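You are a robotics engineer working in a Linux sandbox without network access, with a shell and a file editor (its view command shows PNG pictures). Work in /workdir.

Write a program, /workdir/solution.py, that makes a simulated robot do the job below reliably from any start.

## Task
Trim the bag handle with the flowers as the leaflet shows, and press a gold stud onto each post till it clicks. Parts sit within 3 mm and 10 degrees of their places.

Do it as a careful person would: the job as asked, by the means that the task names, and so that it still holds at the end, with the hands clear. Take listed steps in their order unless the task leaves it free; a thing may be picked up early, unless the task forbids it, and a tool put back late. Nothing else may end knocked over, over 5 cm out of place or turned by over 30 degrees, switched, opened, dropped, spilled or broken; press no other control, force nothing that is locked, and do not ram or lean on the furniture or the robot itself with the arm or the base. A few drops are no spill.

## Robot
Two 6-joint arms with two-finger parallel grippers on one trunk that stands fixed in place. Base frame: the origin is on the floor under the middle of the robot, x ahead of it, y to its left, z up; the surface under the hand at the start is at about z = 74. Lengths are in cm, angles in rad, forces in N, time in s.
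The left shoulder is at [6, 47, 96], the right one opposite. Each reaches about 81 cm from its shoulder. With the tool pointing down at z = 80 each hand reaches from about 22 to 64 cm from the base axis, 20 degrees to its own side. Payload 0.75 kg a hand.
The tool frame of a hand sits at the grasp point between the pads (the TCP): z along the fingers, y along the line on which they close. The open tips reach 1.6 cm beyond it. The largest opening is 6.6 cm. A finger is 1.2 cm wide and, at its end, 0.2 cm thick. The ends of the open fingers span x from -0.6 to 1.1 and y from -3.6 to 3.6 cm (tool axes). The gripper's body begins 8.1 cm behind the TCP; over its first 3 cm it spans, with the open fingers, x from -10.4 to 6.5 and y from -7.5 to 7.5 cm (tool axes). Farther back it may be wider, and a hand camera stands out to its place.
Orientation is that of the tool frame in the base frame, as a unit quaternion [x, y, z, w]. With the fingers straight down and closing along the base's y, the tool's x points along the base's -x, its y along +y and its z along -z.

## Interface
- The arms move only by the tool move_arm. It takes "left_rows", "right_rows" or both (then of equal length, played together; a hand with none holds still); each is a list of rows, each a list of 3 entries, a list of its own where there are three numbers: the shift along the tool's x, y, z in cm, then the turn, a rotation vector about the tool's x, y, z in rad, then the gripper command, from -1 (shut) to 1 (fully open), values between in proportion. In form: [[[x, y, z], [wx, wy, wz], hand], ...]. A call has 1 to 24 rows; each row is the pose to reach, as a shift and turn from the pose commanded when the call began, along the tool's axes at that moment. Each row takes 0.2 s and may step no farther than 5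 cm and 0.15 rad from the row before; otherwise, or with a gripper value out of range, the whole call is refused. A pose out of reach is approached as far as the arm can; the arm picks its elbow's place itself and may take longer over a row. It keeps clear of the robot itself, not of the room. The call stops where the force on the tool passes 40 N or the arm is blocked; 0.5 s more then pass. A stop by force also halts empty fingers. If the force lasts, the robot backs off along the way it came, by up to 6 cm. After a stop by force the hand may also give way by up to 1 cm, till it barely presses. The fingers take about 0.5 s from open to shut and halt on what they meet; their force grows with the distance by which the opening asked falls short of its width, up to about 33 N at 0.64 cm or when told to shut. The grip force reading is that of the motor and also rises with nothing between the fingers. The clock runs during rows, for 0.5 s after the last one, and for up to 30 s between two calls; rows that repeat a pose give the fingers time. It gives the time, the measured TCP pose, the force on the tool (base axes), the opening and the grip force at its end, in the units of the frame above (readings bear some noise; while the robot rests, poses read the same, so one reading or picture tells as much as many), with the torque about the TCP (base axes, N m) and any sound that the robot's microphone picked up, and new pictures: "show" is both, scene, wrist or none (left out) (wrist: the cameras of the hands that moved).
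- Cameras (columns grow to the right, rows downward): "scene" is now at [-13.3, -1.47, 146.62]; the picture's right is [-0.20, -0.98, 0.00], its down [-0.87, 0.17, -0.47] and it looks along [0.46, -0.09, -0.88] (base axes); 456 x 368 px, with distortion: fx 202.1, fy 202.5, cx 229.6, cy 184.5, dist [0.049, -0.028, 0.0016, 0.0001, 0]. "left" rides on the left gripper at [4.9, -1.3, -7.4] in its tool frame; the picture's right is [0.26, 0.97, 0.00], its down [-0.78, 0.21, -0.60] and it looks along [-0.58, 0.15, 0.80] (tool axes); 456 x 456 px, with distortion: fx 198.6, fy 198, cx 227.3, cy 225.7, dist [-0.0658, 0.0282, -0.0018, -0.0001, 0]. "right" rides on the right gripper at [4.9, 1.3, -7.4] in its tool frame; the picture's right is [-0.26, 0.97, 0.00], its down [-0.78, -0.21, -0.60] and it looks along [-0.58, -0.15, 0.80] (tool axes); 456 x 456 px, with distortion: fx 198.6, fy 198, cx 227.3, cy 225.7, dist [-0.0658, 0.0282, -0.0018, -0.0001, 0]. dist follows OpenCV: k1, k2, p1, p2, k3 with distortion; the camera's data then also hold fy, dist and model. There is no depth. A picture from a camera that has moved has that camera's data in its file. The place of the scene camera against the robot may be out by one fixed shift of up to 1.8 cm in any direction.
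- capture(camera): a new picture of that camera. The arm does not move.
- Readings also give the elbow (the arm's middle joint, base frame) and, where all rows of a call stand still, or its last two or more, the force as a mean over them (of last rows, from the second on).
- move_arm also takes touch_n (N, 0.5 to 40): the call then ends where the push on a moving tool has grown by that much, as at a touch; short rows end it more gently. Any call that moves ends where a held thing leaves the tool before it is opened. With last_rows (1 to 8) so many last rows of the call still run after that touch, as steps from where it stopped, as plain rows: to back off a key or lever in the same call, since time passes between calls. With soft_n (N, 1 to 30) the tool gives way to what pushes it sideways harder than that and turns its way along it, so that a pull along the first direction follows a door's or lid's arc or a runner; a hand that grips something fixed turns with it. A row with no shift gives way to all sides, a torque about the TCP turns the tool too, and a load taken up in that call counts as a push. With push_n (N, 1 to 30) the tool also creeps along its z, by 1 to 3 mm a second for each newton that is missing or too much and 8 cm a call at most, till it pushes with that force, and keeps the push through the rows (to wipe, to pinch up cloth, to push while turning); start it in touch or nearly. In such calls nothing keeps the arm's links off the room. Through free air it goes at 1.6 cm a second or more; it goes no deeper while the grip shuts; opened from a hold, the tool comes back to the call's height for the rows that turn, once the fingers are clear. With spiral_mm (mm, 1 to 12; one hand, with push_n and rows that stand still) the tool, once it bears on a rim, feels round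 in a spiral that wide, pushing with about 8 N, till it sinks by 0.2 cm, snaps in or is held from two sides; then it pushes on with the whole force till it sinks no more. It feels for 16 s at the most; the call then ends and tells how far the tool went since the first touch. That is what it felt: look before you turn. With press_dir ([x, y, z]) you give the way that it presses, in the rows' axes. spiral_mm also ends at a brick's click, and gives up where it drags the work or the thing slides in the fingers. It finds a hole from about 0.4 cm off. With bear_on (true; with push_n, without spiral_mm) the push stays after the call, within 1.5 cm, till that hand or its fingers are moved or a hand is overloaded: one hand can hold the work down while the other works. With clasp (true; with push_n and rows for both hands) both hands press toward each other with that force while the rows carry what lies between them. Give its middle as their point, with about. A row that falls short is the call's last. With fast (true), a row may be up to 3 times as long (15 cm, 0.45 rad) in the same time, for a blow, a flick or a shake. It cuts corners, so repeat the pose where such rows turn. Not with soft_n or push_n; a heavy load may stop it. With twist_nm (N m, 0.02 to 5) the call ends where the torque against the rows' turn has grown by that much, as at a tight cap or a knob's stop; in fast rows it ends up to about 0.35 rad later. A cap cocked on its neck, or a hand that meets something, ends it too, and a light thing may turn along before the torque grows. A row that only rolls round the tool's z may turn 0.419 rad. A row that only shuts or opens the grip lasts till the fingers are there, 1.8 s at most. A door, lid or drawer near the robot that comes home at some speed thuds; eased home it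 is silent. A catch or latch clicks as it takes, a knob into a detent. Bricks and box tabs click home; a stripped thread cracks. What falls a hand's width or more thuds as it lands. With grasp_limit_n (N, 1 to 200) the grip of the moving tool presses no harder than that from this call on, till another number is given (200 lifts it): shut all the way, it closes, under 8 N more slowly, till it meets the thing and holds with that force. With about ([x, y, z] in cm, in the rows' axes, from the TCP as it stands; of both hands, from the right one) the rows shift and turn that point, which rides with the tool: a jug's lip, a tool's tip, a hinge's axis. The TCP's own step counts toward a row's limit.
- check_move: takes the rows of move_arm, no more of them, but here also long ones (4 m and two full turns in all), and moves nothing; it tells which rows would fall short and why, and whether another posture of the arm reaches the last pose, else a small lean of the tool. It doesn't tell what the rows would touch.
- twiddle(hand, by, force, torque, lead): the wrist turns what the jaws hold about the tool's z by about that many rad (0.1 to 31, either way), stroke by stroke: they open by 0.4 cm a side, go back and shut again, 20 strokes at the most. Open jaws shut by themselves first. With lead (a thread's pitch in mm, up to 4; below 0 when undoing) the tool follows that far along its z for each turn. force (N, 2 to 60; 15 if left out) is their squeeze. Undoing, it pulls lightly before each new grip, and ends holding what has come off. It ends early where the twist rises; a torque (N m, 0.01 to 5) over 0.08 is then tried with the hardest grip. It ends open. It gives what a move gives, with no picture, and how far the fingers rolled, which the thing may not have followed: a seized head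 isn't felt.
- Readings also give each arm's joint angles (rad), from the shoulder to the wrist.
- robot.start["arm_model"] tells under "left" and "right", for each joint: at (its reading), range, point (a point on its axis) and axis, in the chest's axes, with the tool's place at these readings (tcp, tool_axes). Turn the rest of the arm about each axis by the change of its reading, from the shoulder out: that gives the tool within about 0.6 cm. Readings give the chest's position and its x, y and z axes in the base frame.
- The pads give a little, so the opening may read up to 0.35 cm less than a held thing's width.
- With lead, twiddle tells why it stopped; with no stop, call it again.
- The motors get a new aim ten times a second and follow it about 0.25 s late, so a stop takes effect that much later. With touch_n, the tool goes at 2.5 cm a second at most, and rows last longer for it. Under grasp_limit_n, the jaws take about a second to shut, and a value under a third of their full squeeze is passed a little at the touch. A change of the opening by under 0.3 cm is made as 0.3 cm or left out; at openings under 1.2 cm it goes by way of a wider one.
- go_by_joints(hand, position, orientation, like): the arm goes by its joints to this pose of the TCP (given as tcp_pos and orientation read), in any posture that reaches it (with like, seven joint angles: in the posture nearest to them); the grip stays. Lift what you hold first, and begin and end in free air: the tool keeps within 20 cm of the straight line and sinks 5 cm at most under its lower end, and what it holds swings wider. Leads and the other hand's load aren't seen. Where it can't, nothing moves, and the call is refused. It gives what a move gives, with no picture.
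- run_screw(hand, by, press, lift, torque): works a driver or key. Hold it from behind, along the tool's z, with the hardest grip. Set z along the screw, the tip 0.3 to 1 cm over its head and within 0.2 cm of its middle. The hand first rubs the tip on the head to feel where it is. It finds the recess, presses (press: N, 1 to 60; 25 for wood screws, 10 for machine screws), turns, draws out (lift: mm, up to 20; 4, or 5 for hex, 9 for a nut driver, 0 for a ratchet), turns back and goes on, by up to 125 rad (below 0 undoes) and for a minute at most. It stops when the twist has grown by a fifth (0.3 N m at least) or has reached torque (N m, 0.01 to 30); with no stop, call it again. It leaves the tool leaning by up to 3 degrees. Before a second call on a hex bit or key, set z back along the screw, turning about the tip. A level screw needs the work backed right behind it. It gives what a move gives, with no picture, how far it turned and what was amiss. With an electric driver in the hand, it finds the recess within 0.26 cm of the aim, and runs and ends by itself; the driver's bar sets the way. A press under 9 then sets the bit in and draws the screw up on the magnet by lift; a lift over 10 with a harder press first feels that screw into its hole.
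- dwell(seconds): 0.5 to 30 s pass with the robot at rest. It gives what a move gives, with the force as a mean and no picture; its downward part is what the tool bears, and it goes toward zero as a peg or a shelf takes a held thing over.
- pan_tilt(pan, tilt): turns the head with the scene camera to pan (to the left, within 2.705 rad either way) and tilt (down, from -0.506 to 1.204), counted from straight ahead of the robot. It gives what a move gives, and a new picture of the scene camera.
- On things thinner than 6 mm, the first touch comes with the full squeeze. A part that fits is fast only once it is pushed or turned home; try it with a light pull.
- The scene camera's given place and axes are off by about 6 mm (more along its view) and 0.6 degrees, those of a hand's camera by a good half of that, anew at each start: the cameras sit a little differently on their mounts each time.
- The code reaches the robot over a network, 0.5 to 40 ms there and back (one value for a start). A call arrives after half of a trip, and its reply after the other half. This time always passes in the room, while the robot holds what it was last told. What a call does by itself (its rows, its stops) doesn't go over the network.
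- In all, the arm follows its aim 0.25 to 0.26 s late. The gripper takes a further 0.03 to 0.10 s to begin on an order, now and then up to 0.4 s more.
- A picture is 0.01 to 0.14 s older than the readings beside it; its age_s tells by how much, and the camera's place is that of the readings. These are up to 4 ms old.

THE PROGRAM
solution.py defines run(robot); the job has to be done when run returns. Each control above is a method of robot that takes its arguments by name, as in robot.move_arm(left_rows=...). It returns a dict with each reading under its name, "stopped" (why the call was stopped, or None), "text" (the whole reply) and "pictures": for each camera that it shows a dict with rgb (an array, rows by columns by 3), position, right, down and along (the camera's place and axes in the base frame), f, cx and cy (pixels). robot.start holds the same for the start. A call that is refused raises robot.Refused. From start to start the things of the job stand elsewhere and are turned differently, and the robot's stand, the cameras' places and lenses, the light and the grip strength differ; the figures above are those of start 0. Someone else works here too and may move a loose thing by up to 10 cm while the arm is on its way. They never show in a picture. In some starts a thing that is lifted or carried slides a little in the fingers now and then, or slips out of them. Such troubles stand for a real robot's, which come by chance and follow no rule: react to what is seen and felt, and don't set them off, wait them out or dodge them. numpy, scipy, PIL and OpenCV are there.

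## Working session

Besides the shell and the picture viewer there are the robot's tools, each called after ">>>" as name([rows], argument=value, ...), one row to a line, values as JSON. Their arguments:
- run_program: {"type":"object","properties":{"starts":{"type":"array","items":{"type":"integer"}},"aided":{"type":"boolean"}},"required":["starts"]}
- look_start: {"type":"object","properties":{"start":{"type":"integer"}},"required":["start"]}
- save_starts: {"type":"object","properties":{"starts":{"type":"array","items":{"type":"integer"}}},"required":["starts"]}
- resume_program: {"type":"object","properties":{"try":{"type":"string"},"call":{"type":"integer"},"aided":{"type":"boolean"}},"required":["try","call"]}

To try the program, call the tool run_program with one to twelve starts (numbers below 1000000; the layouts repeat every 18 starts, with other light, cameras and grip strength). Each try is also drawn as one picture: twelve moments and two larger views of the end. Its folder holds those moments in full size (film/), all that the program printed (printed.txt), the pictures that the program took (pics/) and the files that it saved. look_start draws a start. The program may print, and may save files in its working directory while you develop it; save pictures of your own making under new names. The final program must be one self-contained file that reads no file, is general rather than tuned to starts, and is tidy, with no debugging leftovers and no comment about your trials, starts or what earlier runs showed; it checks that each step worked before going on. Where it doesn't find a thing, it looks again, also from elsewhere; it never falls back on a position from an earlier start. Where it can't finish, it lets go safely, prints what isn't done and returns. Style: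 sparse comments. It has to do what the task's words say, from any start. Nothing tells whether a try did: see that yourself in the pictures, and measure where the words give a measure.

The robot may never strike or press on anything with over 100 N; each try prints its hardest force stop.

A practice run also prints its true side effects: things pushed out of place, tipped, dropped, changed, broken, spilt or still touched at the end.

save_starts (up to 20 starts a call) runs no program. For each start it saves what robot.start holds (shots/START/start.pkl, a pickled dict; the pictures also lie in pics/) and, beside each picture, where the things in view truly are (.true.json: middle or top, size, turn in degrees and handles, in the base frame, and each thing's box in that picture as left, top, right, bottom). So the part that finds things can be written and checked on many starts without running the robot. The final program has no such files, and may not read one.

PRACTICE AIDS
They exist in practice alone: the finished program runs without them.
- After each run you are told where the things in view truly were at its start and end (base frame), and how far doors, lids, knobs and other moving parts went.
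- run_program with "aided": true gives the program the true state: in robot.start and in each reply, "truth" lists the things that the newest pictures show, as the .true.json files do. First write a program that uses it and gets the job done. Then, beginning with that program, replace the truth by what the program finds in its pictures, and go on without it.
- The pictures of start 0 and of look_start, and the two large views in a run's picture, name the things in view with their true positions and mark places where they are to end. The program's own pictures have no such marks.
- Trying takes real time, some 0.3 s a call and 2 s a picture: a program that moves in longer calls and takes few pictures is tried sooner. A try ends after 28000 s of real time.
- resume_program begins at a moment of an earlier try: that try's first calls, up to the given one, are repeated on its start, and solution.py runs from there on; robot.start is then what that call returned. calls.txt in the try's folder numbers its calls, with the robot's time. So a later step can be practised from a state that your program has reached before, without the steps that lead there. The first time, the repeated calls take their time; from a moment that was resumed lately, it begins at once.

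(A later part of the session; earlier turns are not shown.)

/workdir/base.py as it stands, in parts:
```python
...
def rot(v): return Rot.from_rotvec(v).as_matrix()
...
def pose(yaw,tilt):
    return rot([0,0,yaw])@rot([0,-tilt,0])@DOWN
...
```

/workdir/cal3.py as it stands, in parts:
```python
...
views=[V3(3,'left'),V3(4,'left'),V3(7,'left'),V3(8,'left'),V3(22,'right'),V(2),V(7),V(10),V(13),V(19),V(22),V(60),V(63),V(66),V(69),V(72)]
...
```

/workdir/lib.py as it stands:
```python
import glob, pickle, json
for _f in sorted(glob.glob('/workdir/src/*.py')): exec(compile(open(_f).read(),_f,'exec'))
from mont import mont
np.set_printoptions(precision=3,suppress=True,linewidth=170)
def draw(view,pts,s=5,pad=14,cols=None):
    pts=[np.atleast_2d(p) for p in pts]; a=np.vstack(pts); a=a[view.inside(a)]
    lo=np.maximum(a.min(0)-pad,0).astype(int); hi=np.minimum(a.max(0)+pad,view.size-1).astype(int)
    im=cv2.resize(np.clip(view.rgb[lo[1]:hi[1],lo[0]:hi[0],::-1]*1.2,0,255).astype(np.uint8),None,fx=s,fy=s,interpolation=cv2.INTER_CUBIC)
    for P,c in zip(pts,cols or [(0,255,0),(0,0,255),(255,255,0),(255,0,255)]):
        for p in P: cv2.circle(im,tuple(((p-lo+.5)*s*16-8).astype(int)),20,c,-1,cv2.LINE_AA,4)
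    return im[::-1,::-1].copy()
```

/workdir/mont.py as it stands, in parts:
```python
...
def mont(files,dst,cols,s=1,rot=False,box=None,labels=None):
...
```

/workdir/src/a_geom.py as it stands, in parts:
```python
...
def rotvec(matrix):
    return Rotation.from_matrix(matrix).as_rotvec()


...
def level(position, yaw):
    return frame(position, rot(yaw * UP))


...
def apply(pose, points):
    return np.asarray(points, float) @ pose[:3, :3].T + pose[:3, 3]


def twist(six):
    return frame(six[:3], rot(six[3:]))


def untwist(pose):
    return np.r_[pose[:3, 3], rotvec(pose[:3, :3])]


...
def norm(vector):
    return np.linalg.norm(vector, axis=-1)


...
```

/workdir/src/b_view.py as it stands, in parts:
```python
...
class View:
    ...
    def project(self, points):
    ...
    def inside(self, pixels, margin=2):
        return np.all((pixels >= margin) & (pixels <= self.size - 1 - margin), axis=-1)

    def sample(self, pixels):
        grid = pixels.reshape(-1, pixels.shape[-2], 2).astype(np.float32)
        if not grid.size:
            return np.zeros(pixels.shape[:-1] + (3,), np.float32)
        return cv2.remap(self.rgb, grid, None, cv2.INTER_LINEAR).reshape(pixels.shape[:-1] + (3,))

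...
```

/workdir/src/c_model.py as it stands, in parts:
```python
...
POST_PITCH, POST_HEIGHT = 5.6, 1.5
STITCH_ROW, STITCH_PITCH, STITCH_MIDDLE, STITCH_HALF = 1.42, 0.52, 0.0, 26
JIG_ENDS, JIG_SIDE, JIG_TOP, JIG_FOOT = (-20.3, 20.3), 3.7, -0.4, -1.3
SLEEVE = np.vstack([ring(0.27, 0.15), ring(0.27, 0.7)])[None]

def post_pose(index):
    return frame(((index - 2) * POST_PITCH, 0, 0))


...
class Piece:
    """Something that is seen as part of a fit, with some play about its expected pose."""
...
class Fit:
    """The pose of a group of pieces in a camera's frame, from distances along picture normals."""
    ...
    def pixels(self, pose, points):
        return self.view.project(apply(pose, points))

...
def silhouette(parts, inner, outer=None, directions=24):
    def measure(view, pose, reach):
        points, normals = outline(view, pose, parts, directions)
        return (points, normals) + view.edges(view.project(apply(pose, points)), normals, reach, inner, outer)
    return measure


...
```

View /workdir/v/a.png

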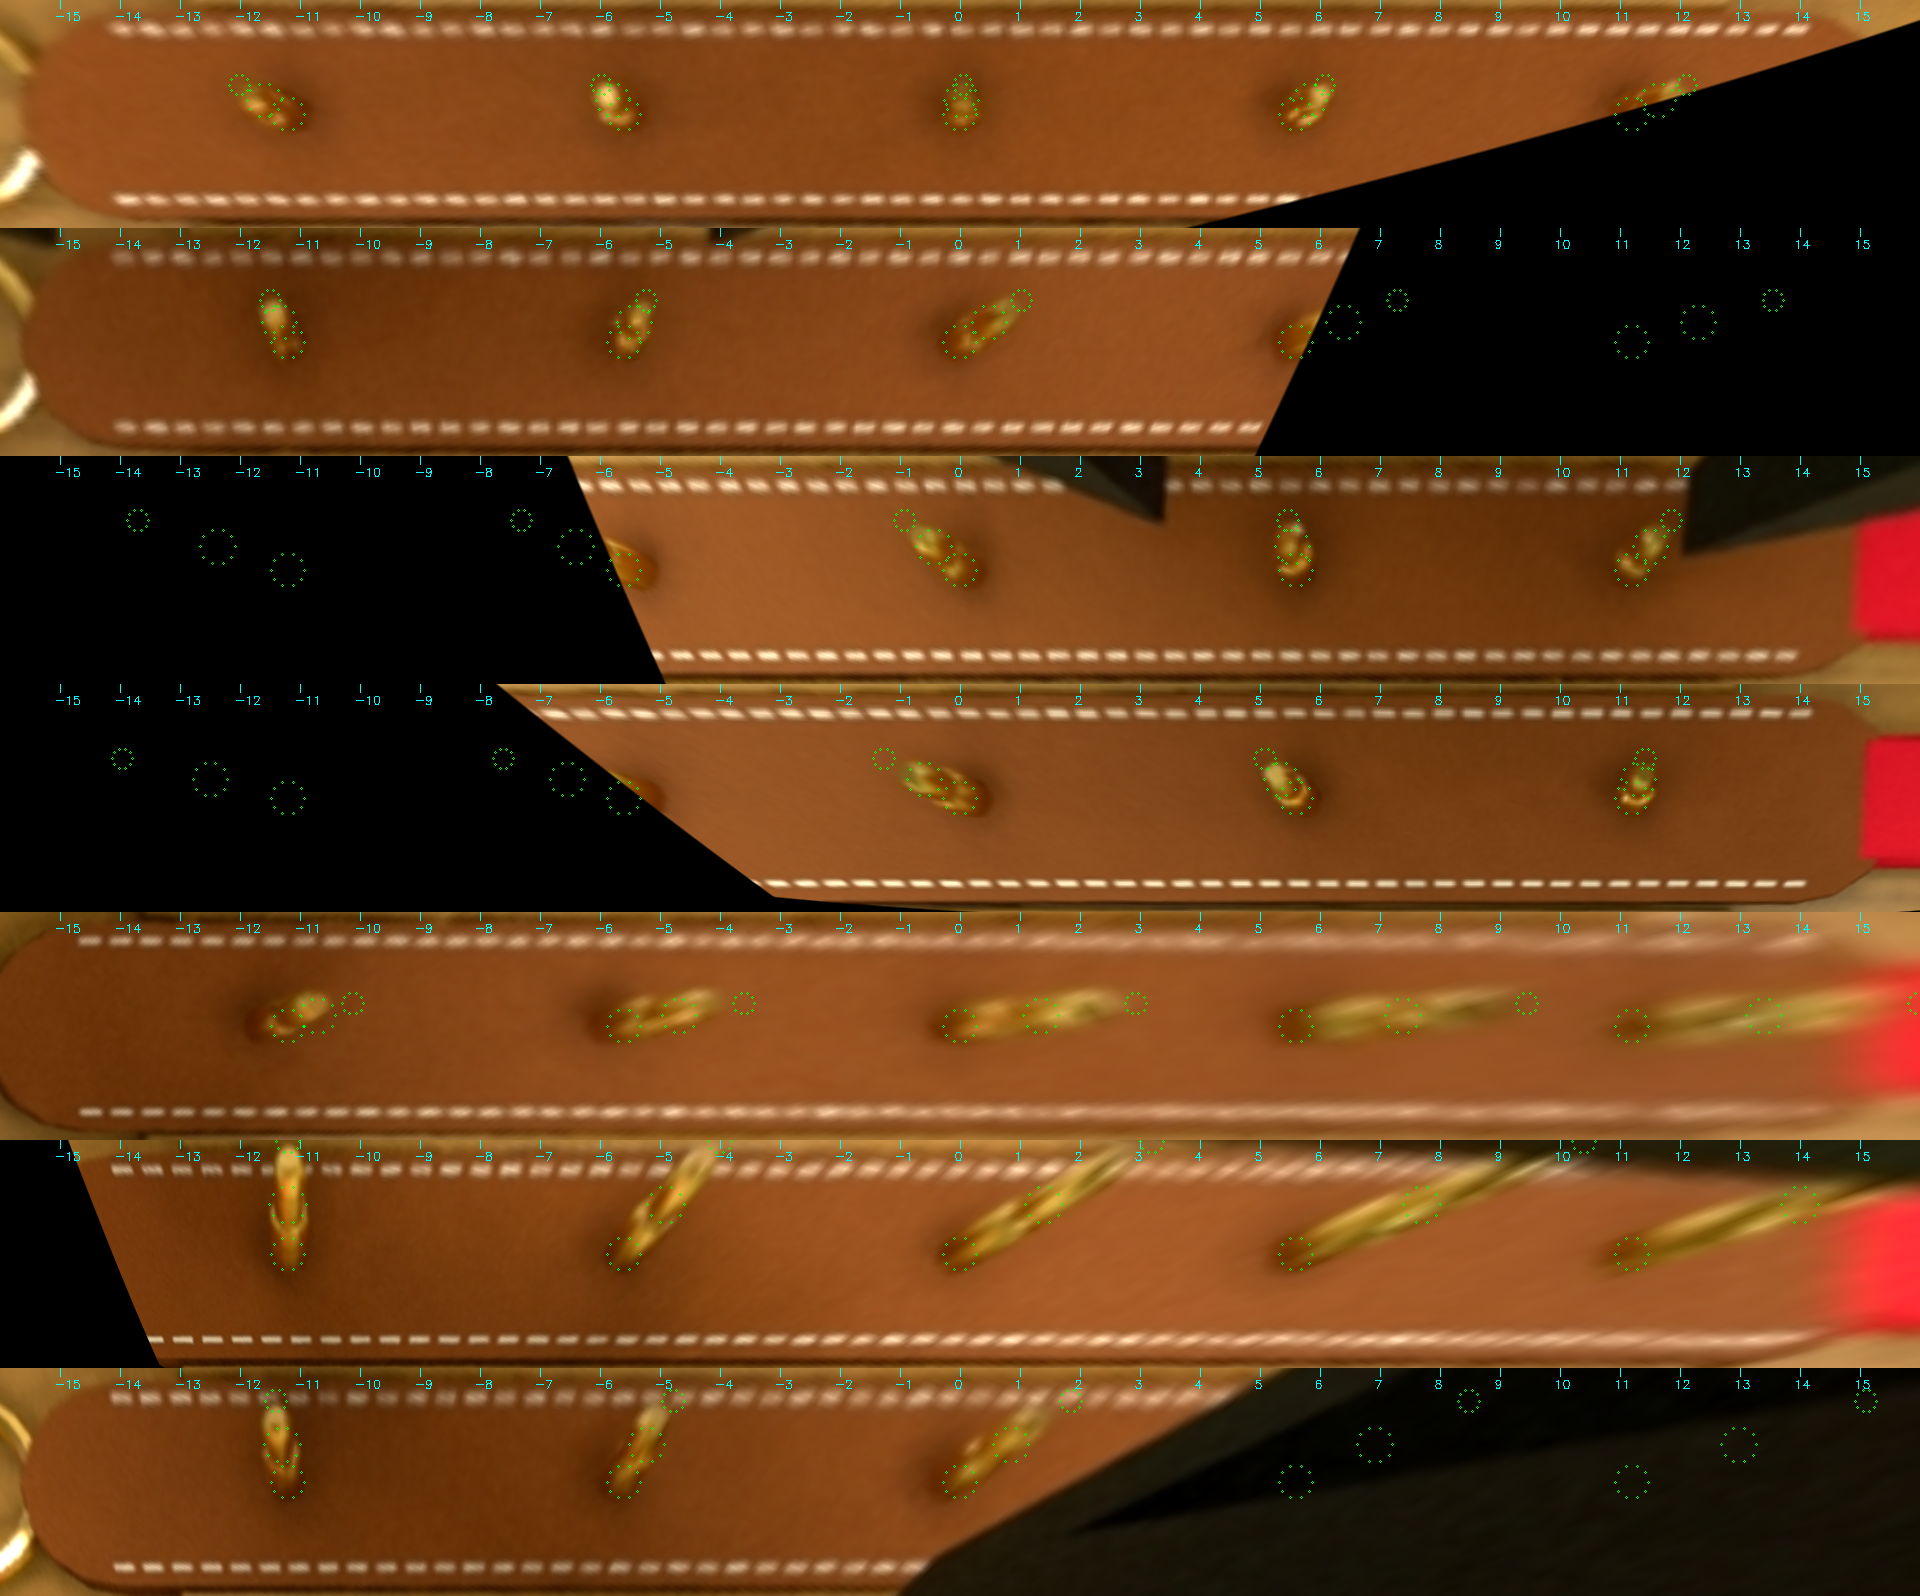

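```bash
cd /workdir; sed -i 's/= 1.42, 0.52, 0.0, 26/= 1.42, 0.5, 0.0, 28/; s/ring(0.27, 0.15), ring(0.27, 0.7)/ring(0.27, 0.15), ring(0.27, 0.55)/' src/c_model.py; python3 - <<'E'
s=open('cal3.py').read()
s=s[:s.index('F=[]\nfor v')]+'''
par=np.array([1.42,-20.3,20.3,3.7,-.4,-1.3])
for it in range(4):
    lib.STITCH_ROW,e0,e1,lib.JIG_SIDE,lib.JIG_TOP,lib.JIG_FOOT=par; lib.JIG_ENDS=(e0,e1)
    F=[];O=[]
    for v in views:
        P=[Piece(stitches),Piece(jig_edges,play=[.2,.1,.02,.001,.001,.005])]+[Piece(silhouette(SLEEVE,'brass','leather',12),post_pose(k)) for k in range(5)]
        G=inv(v.pose)@level([49.5,1.4,75.5],-np.pi/2)
        f=Fit(v,G,[1.5,1.5,1.5,.07,.07,.07],P,[40,30,20,12,8,8,5,3,2,2,2]); F.append(f); o=[]
        for p in P[:2]:
            X,N,d,w=p.measure(v,f.pose@p.pose,2.5); o.append((X,N,np.sum(f.pixels(f.pose@p.pose,X)*N,1)+d,w*v.inside(f.pixels(f.pose@p.pose,X))))
        O.append(o)
    def res(x):
        r=[]
        for k,(f,o) in enumerate(zip(F,O)):
            T=f.pose@twist(x[7+6*k:13+6*k])
            X,N,t,w=o[0]; r.append(np.sqrt(w)*(np.sum(f.pixels(T,X*[1,x[0]/par[0],1])*N,1)-t))
            X,N,t,w=o[1]; Y=X.copy(); Y[:,0]=x[1]+(X[:,0]-par[1])*(x[2]-x[1])/(par[2]-par[1]); Y[:,1]=X[:,1]*x[3]/par[3]+x[6]; Y[:,2]=np.where(X[:,2]<par[4]-.01,x[5],x[4])
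            r.append(np.sqrt(w*3)*(np.sum(f.pixels(T,Y)*N,1)-t))
        return np.concatenate(r)
    x=least_squares(res,np.r_[par,np.zeros(1+6*len(F))],loss='cauchy',f_scale=.5,max_nfev=15).x; par=x[:6]; print(x[:7])
for v,f in zip(views,F):
    W=v.pose@f.pose; print(W[:3,3]-[49.5,1.4,75.5],np.degrees(rotvec(W[:3,:3]@rot(np.pi/2*UP))),[p.hits for p in f.pieces],untwist(f.pieces[1].pose)[:2])
ims=[]
for k,j in [(14,0),(14,1),(7,4),(7,3),(8,2),(8,3),(6,4),(9,4),(15,0)]:
    v,f=views[k],F[k]; eye=inv(f.pose@post_pose(j))[:3,3]; e=np.cross(UP,eye); e/=norm(e)
    u,w=np.meshgrid(np.arange(-.6,.6,.006),np.arange(1.7,-.3,-.006))
    im=v.sample(v.project(apply(f.pose@post_pose(j),u[...,None]*e+w[...,None]*UP))); im=np.clip(im[...,::-1]*1.4,0,255).astype(np.uint8).copy()
    for z in np.arange(0,1.6,.25):
        for xx in (-.5,0,.5): cv2.circle(im,(int((xx+.6)/.006),int((1.7-z)/.006)),1,(255,255,0),-1)
    ims.append(im); print('elev',np.degrees(np.arctan2(eye[2]-1,norm(eye[:2]))).round(),end=' ')
mont(ims,'v/a.png',9)
'''
open('cal4.py','w').write(s)
E
python3 cal4.py
```

```text
[  1.402 -20.45   20.423   3.771  -0.505  -1.263   0.017]
[  1.399 -20.46   20.416   3.77   -0.514  -1.296   0.011]
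[  1.4   -20.483  20.43    3.773  -0.52   -1.322   0.016]
[  1.401 -20.461  20.433   3.772  -0.514  -1.327   0.016]
[ 0.76  -0.37   0.071] [ 0.083 -1.203  0.57 ] [130, 66, 9, 8, 2, 0, 0] [0.029 0.011]
[ 0.632 -0.477  0.131] [-0.101 -1.038  1.144] [188, 83, 2, 3, 4, 5, 1] [0.033 0.006]
[ 0.591 -0.176 -0.191] [ 0.664 -1.372  0.74 ] [156, 70, 4, 4, 2, 0, 0] [ 0.029 -0.01 ]
[ 0.485 -0.188 -0.238] [ 0.681 -1.32   0.654] [130, 60, 2, 0, 2, 0, 0] [ 0.035 -0.001]
[-0.209  0.586 -1.178] [-1.572  0.077  2.813] [146, 66, 0, 0, 0, 5, 1] [0.004 0.003]
[ 0.006  0.443 -1.173] [-2.31  -0.381  2.65 ] [154, 48, 0, 0, 1, 4, 3] [ 0.003 -0.009]
[-0.306  0.885 -1.272] [-2.236 -0.625  2.849] [52, 53, 0, 0, 0, 0, 3] [-0.001 -0.012]
[-0.143  1.063 -1.122] [-2.286 -1.215  2.691] [91, 36, 0, 0, 1, 2, 4] [-0.    -0.013]
[ 0.574  1.021 -0.733] [-2.849 -1.583  2.187] [80, 32, 0, 3, 3, 0, 3] [ 0.011 -0.008]
[-1.169  1.117 -1.087] [-1.094 -0.195  3.155] [33, 72, 0, 0, 1, 5, 7] [0.019 0.032]
[-0.492  0.741 -1.277] [-1.529 -0.021  3.058] [68, 43, 0, 0, 0, 0, 1] [0.032 0.004]
[-0.393 -0.63   0.19 ] [-0.229 -0.769 -0.452] [64, 29, 3, 7, 6, 0, 0] [-0.116  0.054]
[-0.291 -0.639 -0.299] [ 1.147 -0.875  0.397] [142, 76, 2, 3, 7, 8, 8] [0.006 0.059]
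[ 0.437 -0.245 -0.331] [ 0.715 -1.18   0.384] [54, 42, 0, 0, 0, 0, 0] [-0.109  0.057]
[-0.664 -0.603  0.201] [-0.311 -0.358 -0.625] [142, 30, 5, 2, 4, 5, 9] [0.001 0.076]
[-0.193 -0.401  0.018] [ 0.357 -0.78   0.23 ] [119, 67, 1, 4, 2, 0, 0] [0.    0.062]
elev 43.0 elev 35.0 elev 37.0 elev 30.0 elev 16.0 elev 19.0 elev 41.0 elev 23.0 elev 52.0 
```

View /workdir/v/a.png

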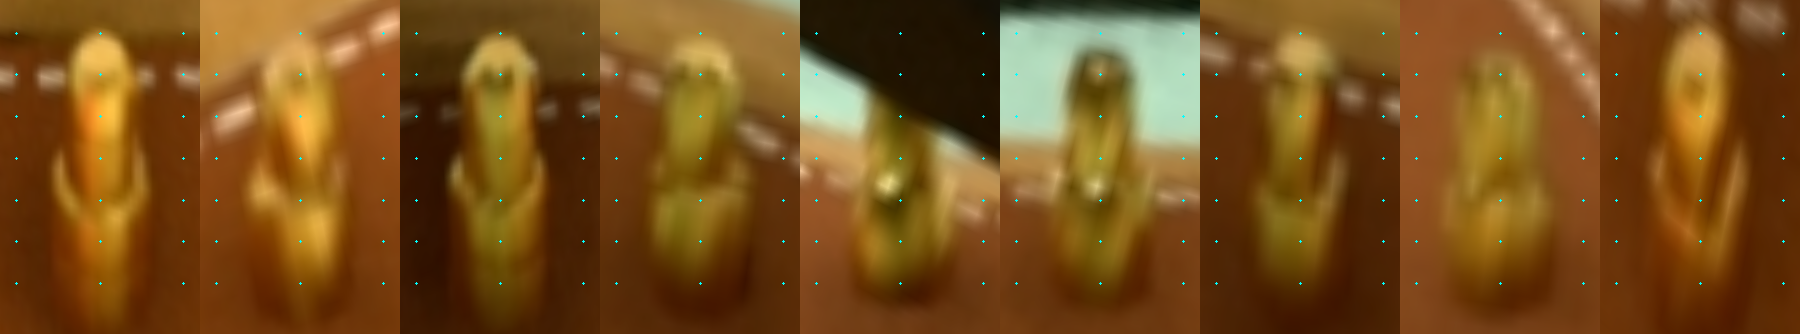

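```bash
cd /workdir && ls && ls src runs && cat src/a_geom.py src/b_view.py src/c_model.py
```

```text
base.py
cal1.py
cal2.py
cal3.py
cal4.py
cam.py
col.py
fing.pkl
fing.py
fing2.py
fing3.py
kin.py
lib.py
mont.py
pics
runs
shots
solution.py
src
start0
up.py
v
runs:
002_start8
003_start8
004_start11
004_start4
005_start11
005_start4
006_start8

src:
a_geom.py
b_view.py
c_model.py
"""Trims the flower bag handle: five large flowers, five small flowers, five studs."""
import cv2
import numpy as np
from scipy.spatial.transform import Rotation

UP = np.array([0.0, 0.0, 1.0])


# ---------------------------------------------------------------- geometry

def rot(vector):
    return Rotation.from_rotvec(vector).as_matrix()


def rotvec(matrix):
    return Rotation.from_matrix(matrix).as_rotvec()


def frame(position=(0, 0, 0), axes=None):
    pose = np.eye(4)
    pose[:3, 3] = position
    if axes is not None:
        pose[:3, :3] = Rotation.from_matrix(axes).as_matrix()
    return pose


def level(position, yaw):
    return frame(position, rot(yaw * UP))


def inv(pose):
    back = np.eye(4)
    back[:3, :3] = pose[:3, :3].T
    back[:3, 3] = -pose[:3, :3].T @ pose[:3, 3]
    return back


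def apply(pose, points):
    return np.asarray(points, float) @ pose[:3, :3].T + pose[:3, 3]


def twist(six):
    return frame(six[:3], rot(six[3:]))


def untwist(pose):
    return np.r_[pose[:3, 3], rotvec(pose[:3, :3])]


def yaw_of(pose):
    return np.arctan2(pose[1, 0] - pose[0, 1], pose[0, 0] + pose[1, 1])


def wrap(angle, period=2 * np.pi):
    return (angle + period / 2) % period - period / 2


def norm(vector):
    return np.linalg.norm(vector, axis=-1)


def ramp(x, zero, one):
    return np.clip((x - zero) / (one - zero), 0, 1)


# ---------------------------------------------------------------- pictures

def table_colour(rgb):
    log = np.log(rgb + 4.0)
    red, blue = log[..., 0] - log[..., 1], log[..., 2] - log[..., 1]
    green = (red < -0.08) & (red > -0.5) & (blue < 0.04) & (blue > -0.35) & (rgb[..., 1] > 70)
    green &= rgb[..., 1] >= np.percentile(rgb[green, 1], 40)
    return np.median(rgb[green], axis=0)


class View:
    """A picture with its lens, its pose as read and colours balanced on the table top."""

    def __init__(self, picture, table):
        self.rgb = picture['rgb'].astype(np.float32)
        self.size = np.array(self.rgb.shape[1::-1])
        self.pose = frame(picture['position'], np.array([picture[k] for k in ('right', 'down', 'along')]).T)
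        self.focal = np.array([picture['f'], picture.get('fy', picture['f'])], float)
        self.middle = np.array([picture['cx'], picture['cy']], float)
        self.dist = np.array(picture.get('dist', np.zeros(5)), float)
        self.white = np.log(table + 4.0) + (0.18, 0.0, 0.07)

    def project(self, points):
        xy = np.clip(points[..., :2] / np.maximum(points[..., 2:], 0.2), -2.5, 2.5)
        x, y = xy[..., 0], xy[..., 1]
        k1, k2, p1, p2, k3 = self.dist
        r2 = x * x + y * y
        gain = 1 + np.minimum(r2, 3) * (k1 + np.minimum(r2, 3) * (k2 + np.minimum(r2, 3) * k3))
        bent = np.stack([x * gain + 2 * p1 * x * y + p2 * (r2 + 2 * x * x),
                         y * gain + 2 * p2 * x * y + p1 * (r2 + 2 * y * y)], -1)
        return bent * self.focal + self.middle

    def rays(self, pixels):
        pixels = np.asarray(pixels, float)
        rays = np.ones(pixels.shape[:-1] + (3,))
        rays[..., :2] = (pixels - self.middle) / self.focal
        for _ in range(8):
            rays[..., :2] += (pixels - self.project(rays)) / self.focal
        return rays

    def inside(self, pixels, margin=2):
        return np.all((pixels >= margin) & (pixels <= self.size - 1 - margin), axis=-1)

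    def sample(self, pixels):
        grid = pixels.reshape(-1, pixels.shape[-2], 2).astype(np.float32)
        if not grid.size:
            return np.zeros(pixels.shape[:-1] + (3,), np.float32)
        return cv2.remap(self.rgb, grid, None, cv2.INTER_LINEAR).reshape(pixels.shape[:-1] + (3,))

    def tones(self, rgb):
        log = np.log(rgb + 4.0) - self.white
        return log[..., 0] - log[..., 1], log[..., 2] - log[..., 1], log[..., 1], log.max(-1)

    def like(self, colour, rgb):
        """How much each colour sample looks like the named material, from 0 to 1."""
        red, blue, green, light = self.tones(rgb)
        lit = ramp(light, -1.5, -1.1)
        if colour == 'black':
            return ramp(light, -0.8, -1.2)
        if colour == 'pink':
            return lit * ramp(red, 0.15, 0.3) * ramp(blue - 0.2 * red, -0.05, 0.05) * ramp(red - blue, 0.0, 0.1)
        if colour == 'purple':
            return lit * ramp(red, 0.03, 0.15) * ramp(blue, 0.2, 0.35) * ramp(blue - red, 0.0, 0.1)
        if colour == 'blue':
            return lit * ramp(red, 0.0, -0.12) * ramp(blue, 0.1, 0.22)
        if colour == 'red':
            return lit * ramp(red, 0.45, 0.8) * ramp(blue + 0.3 * red, -0.1, 0.1) * ramp(blue - 0.22 * red, 0.05, -0.05)
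        if colour == 'yellow':
            return lit * ramp(blue, -0.35, -0.6) * ramp(red + 0.33 * blue, 0.08, -0.03) * ramp(green, -0.9, -0.6)
        if colour == 'white':
            return ramp(light, -1.1, -0.7) * ramp(abs(red), 0.13, 0.06) * ramp(abs(blue), 0.14, 0.07)
        if colour == 'table':
            return lit * ramp(red, -0.04, -0.12) * ramp(abs(blue + 0.08), 0.25, 0.15)
        if colour == 'wood':
            return lit * ramp(red, 0.0, 0.15) * ramp(blue, -0.2, -0.4)
        if colour == 'leather':
            return lit * ramp(red, 0.45, 0.6) * ramp(blue + 0.2 * red, 0.0, -0.15)
        if colour == 'brass':
            return lit * ramp(red, 0.62, 0.45) * ramp(blue, -0.3, -0.5)
        if colour == 'gold':
            return ramp(light, -1.8, -1.4) * ramp(red - 0.7 * blue, 0.02, 0.22) * ramp(red, 0.6, 0.45)
        raise ValueError(colour)

    def edges(self, pixels, normals, reach, inner, outer=None):
        """Looks along each normal for the step out of a material; gives its offset and a weight."""
        step, wing = 0.5, 5
        count = int(reach / step) + wing + 3
        offsets = step * np.arange(-count, count + 1)
        places = pixels[:, None] + offsets[:, None] * normals[:, None]
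        rgb = self.sample(places)
        share = self.like(inner, rgb) - (self.like(outer, rgb) if outer else 0)
        total = np.cumsum(share, axis=1)
        at = np.arange(wing + 3, len(offsets) - wing - 3)
        drop = (total[:, at - 1] - total[:, at - wing - 1] - total[:, at + wing] + total[:, at]) / wing
        drop /= 2 if outer else 1
        rows = np.arange(len(pixels))
        best = np.argmax(drop * (1 - 0.3 * (offsets[at] / reach) ** 2), axis=1)
        weight = ramp(drop[rows, best], 0.3, 0.7)
        best = at[best]
        near = best[:, None] + np.arange(-3, 4)
        slope = norm(rgb[rows[:, None], near + 1] - rgb[rows[:, None], near - 1])
        best = near[rows, np.argmax(slope * np.array([0.7, 0.85, 1, 1, 1, 0.85, 0.7]), axis=1)]
        strip = rgb[rows[:, None], best[:, None] + np.arange(-4, 5)]
        before, after = strip[:, :2].mean(1), strip[:, -2:].mean(1)
        contrast = norm(before - after)
        mix = np.einsum('nkc,nc->nk', strip - after[:, None], before - after) / (contrast[:, None] ** 2 + 1e-6)
        found = offsets[best] + step * (np.clip(mix[:, 1:-1], -0.2, 1.2).sum(1) - 3.5)
        weight *= ramp(contrast, 6, 25) * self.inside(pixels + found[:, None] * normals, 4)
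        if inner != 'black':
            weight *= 1 - ramp(self.tones(after)[3], -1.1, -1.5)
        return found, weight


def outline(view, pose, parts, directions=24):
    """Points and outward picture normals on the silhouette of a body made of convex parts."""
    angles = 2 * np.pi * np.arange(directions) / directions
    normals = np.stack([np.cos(angles), np.sin(angles)], 1)
    reach = view.project(apply(pose, parts)) @ normals.T
    points = np.take_along_axis(parts, reach.argmax(1)[..., None], 1).reshape(-1, 3)
    normals = np.tile(normals, (len(parts), 1))
    probe = (view.project(apply(pose, points)) + 1.5 * normals) @ normals[:directions].T
    free = ~np.all(probe[:, None] < reach.max(1)[None], axis=2).any(1)
    return points[free], normals[free]


# ---------------------------------------------------------------- shapes

def ring(radius, height, count=24):
    turn = np.linspace(0, 2 * np.pi, count, endpoint=False)
    return np.stack([radius * np.cos(turn), radius * np.sin(turn), 0 * turn + height], 1)


def flower_shape(petals, middle, length, width, egg, slope, height, thick, cup, hub):
    x, y, _ = ring(1, 0, 32).T
    rim = np.stack([length * x, width * y * (1 + egg * x), cup * y * y], 1)
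    petal = np.vstack([rim + thick / 2 * UP, rim - thick / 2 * UP]) @ rot([0, -slope, 0]).T + (middle, 0, height)
    parts = [petal @ rot(2 * np.pi * k / petals * UP).T for k in range(petals)]
    return np.array(parts + [np.vstack([ring(hub, 0, 32), ring(hub, 0.25, 32)])])


# Things have their origin in the middle of their foot; a flower's x runs along a petal.
PETALS = {'large': 6, 'small': 5}
SHAPES = {
    'large': flower_shape(6, 1.667, 0.85, 0.927, 0.18, 0.298, 0.40, 0.153, 0.0, 0.95),
    'small': flower_shape(5, 1.26, 0.512, 0.565, 0.15, 0.438, 0.32, 0.125, 0.0, 0.95),
    'stud': np.vstack([ring(0.75, 0)] + [ring(0.75 * np.cos(a), 0.95 + 0.45 * np.sin(a))
                                         for a in np.linspace(0, 1.5, 7)])[None],
}

# The handle's origin is the foot of the middle post; its x runs from the ring to the red tab.
POST_PITCH, POST_HEIGHT = 5.6, 1.5
STITCH_ROW, STITCH_PITCH, STITCH_MIDDLE, STITCH_HALF = 1.42, 0.5, 0.0, 28
JIG_ENDS, JIG_SIDE, JIG_TOP, JIG_FOOT = (-20.3, 20.3), 3.7, -0.4, -1.3
SLEEVE = np.vstack([ring(0.27, 0.15), ring(0.27, 0.55)])[None]


def post_pose(index):
    return frame(((index - 2) * POST_PITCH, 0, 0))


# ---------------------------------------------------------------- fitting shapes to a picture

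class Piece:
    """Something that is seen as part of a fit, with some play about its expected pose."""

    def __init__(self, measure, guess=None, play=(1e-4,) * 6):
        self.measure = measure
        self.pose = self.guess = np.eye(4) if guess is None else guess
        self.play = np.array(play, float)
        self.hits = self.share = 0


class Fit:
    """The pose of a group of pieces in a camera's frame, from distances along picture normals."""

    def __init__(self, view, guess, sigma, pieces, reaches, hidden=None):
        self.view, self.guess, self.pose, self.pieces = view, guess, guess, pieces
        self.prior = 1 / np.concatenate([sigma] + [p.play for p in pieces]) ** 2
        for reach in reaches:
            self.refine(reach, hidden)

    def pixels(self, pose, points):
        return self.view.project(apply(pose, points))

    def refine(self, reach, hidden):
        data, slopes = [], []
        nudges = [twist(1e-4 * e) for e in np.eye(6)]
        for k, piece in enumerate(self.pieces):
            whole = self.pose @ piece.pose
            points, normals, found, weight = piece.measure(self.view, whole, reach)
            start = self.pixels(whole, points)
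            seen = self.view.inside(start) & (True if hidden is None else ~hidden(start))
            moved = [self.pose @ n @ piece.pose for n in nudges] + [whole @ n for n in nudges]
            block = np.stack([np.sum((self.pixels(m, points) - start) * normals, 1) / 1e-4 for m in moved], 1)
            slope = np.zeros((len(points), len(self.prior)))
            slope[:, :6], slope[:, 6 * k + 6:6 * k + 12] = block[:, :6], block[:, 6:]
            slopes.append(slope)
            data.append((points, normals, np.sum(start * normals, 1) + found, weight * seen))
        slopes, weights = np.vstack(slopes), np.concatenate([d[3] for d in data])
        spread = max(reach / 2.5, 0.6)
        for _ in range(4):
            misses = [target - np.sum(self.pixels(self.pose @ p.pose, points) * normals, 1)
                      for p, (points, normals, target, _) in zip(self.pieces, data)]
            miss = np.concatenate(misses)
            trust = weights / (1 + (miss / spread) ** 2) ** 2 / max(spread, 1.0) ** 2
            away = np.concatenate([untwist(inv(b.guess) @ b.pose) for b in [self] + self.pieces])
            info = slopes.T @ (slopes * trust[:, None]) + np.diag(self.prior)
            step = np.linalg.solve(info, slopes.T @ (trust * miss) - self.prior * away).reshape(-1, 6)
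            for body, six in zip([self] + self.pieces, step):
                body.pose = body.pose @ twist(six)
        self.sigma = np.sqrt(np.diag(np.linalg.inv(info))[:6])
        for piece, left, d in zip(self.pieces, misses, data):
            piece.hits = int(np.sum((d[3] > 0.25) & (abs(left) < 1.0)))
            piece.share = piece.hits / max(len(left), 1)


def silhouette(parts, inner, outer=None, directions=24):
    def measure(view, pose, reach):
        points, normals = outline(view, pose, parts, directions)
        return (points, normals) + view.edges(view.project(apply(pose, points)), normals, reach, inner, outer)
    return measure


def crosswise(view, pose, points, along):
    """Unit picture normals of lines that run through the points."""
    tangent = view.project(apply(pose, points + 0.01 * along)) - view.project(apply(pose, points))
    return np.stack([tangent[:, 1], -tangent[:, 0]], 1) / (norm(tangent)[:, None] + 1e-9)


def jig_edges(view, pose, reach):
    eye = inv(pose)[:3, 3]
    corners = np.array([(JIG_ENDS[i], s * JIG_SIDE, 0) for i, s in ((0, -1), (1, -1), (1, 1), (0, 1))])
    points, normals = [], []
    for a, b in zip(corners, np.roll(corners, -1, 0)):
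        along = (b - a) / norm(b - a)
        out = np.cross(along, UP)
        line = a + np.arange(0.5, norm(b - a), 0.7)[:, None] * along
        line += UP * (JIG_FOOT if (eye - a) @ out > 0 else JIG_TOP)
        normal = crosswise(view, pose, line, along)
        inward = view.project(apply(pose, line * (0.99, 0.95, 1) + 0.1 * UP * (line[0, 2] < JIG_TOP))) - view.project(apply(pose, line))
        points.append(line)
        normals.append(normal * -np.sign(np.sum(inward * normal, 1))[:, None])
    points, normals = np.vstack(points), np.vstack(normals)
    found, weight = view.edges(view.project(apply(pose, points)), normals, reach, 'wood', 'table')
    return points, normals, found, 0.3 * weight * (apply(pose, points)[:, 2] > 1)


def stitches(view, pose, reach):
    """The two rows of white stitches: their offset across the strap and, close to the fit, along it."""
    x_axis, y_axis = np.eye(3)[:2]
    centres = np.array([(STITCH_MIDDLE + k * STITCH_PITCH, side * STITCH_ROW, 0)
                        for side in (-1, 1) for k in range(-STITCH_HALF, STITCH_HALF + 1)])
    centres = centres[(apply(pose, centres)[:, 2] > 1) & view.inside(view.project(apply(pose, centres)), 8)]
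    start = view.project(apply(pose, centres))
    across, along = crosswise(view, pose, centres, x_axis), crosswise(view, pose, centres, y_axis)
    inward = view.project(apply(pose, centres * (1, 0.9, 1))) - start
    scale = np.sum(inward * across, 1) / (0.1 * STITCH_ROW)
    across, scale = across * np.sign(scale)[:, None], abs(scale) + 1e-6
    inward = inward / (0.1 * STITCH_ROW * scale[:, None])
    period = (view.project(apply(pose, centres + 0.01 * x_axis)) - start) * (STITCH_PITCH / 0.01)

    wing = np.clip(np.round(0.2 * scale / 0.5), 4, 10).astype(int)
    count = int(2 * min(reach, 8))
    offsets = 0.5 * np.arange(-count - 14, count + 15)
    phase = np.arange(-8, 8) / 8 + 1 / 16
    taper = np.cos(np.pi * phase / 2) ** 2
    rgb = view.sample((start[:, None, None] + offsets[:, None, None] * inward[:, None, None]
                       + phase[:, None] * period[:, None, None]).reshape(len(centres), len(offsets) * 16, 2))
    rgb = rgb.reshape(len(centres), len(offsets), 16, 3)
    pale = rgb[..., 2] + 0.5 * rgb[..., 1]
    profile = pale @ taper / taper.sum()
    leather = view.like('leather', rgb) @ taper / taper.sum()
    rows, at = np.arange(len(centres))[:, None], np.arange(14, len(offsets) - 14)
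    inner, outer = at + wing[:, None], at - wing[:, None]
    ridge = (profile[:, at] - np.maximum(profile[rows, inner], profile[rows, outer])) / (profile[rows, inner] + 20)
    ridge *= ramp(leather[rows, inner + 2], 0.6, 0.9)
    best = at[np.argmax(ridge, axis=1)][:, None]
    weight = ramp(ridge.max(1, initial=0), 0.1, 0.4)
    near = best + np.arange(-3, 4)
    mass = np.maximum(profile[rows, near] - np.maximum(profile[rows, near[:, :1]], profile[rows, near[:, -1:]]), 0) + 1e-6
    shift = np.sum(mass * offsets[near], 1) / mass.sum(1)

    line = pale[rows, near[:, 2:5]].mean(1)
    wave = (line - (line @ taper / taper.sum())[:, None]) @ (taper * np.exp(2j * np.pi * phase)) / taper.sum()
    slide = np.angle(wave) / (2 * np.pi) * np.sum(period * along, 1)
    crisp = ramp(abs(wave) / (line.mean(1) + 20), 0.04, 0.12) * ramp(norm(period), 3, 5) * (reach < 3)
    return (np.vstack([centres, centres]), np.vstack([across, along]), np.r_[shift, slide],
            2 * np.r_[weight, weight * crisp])
```

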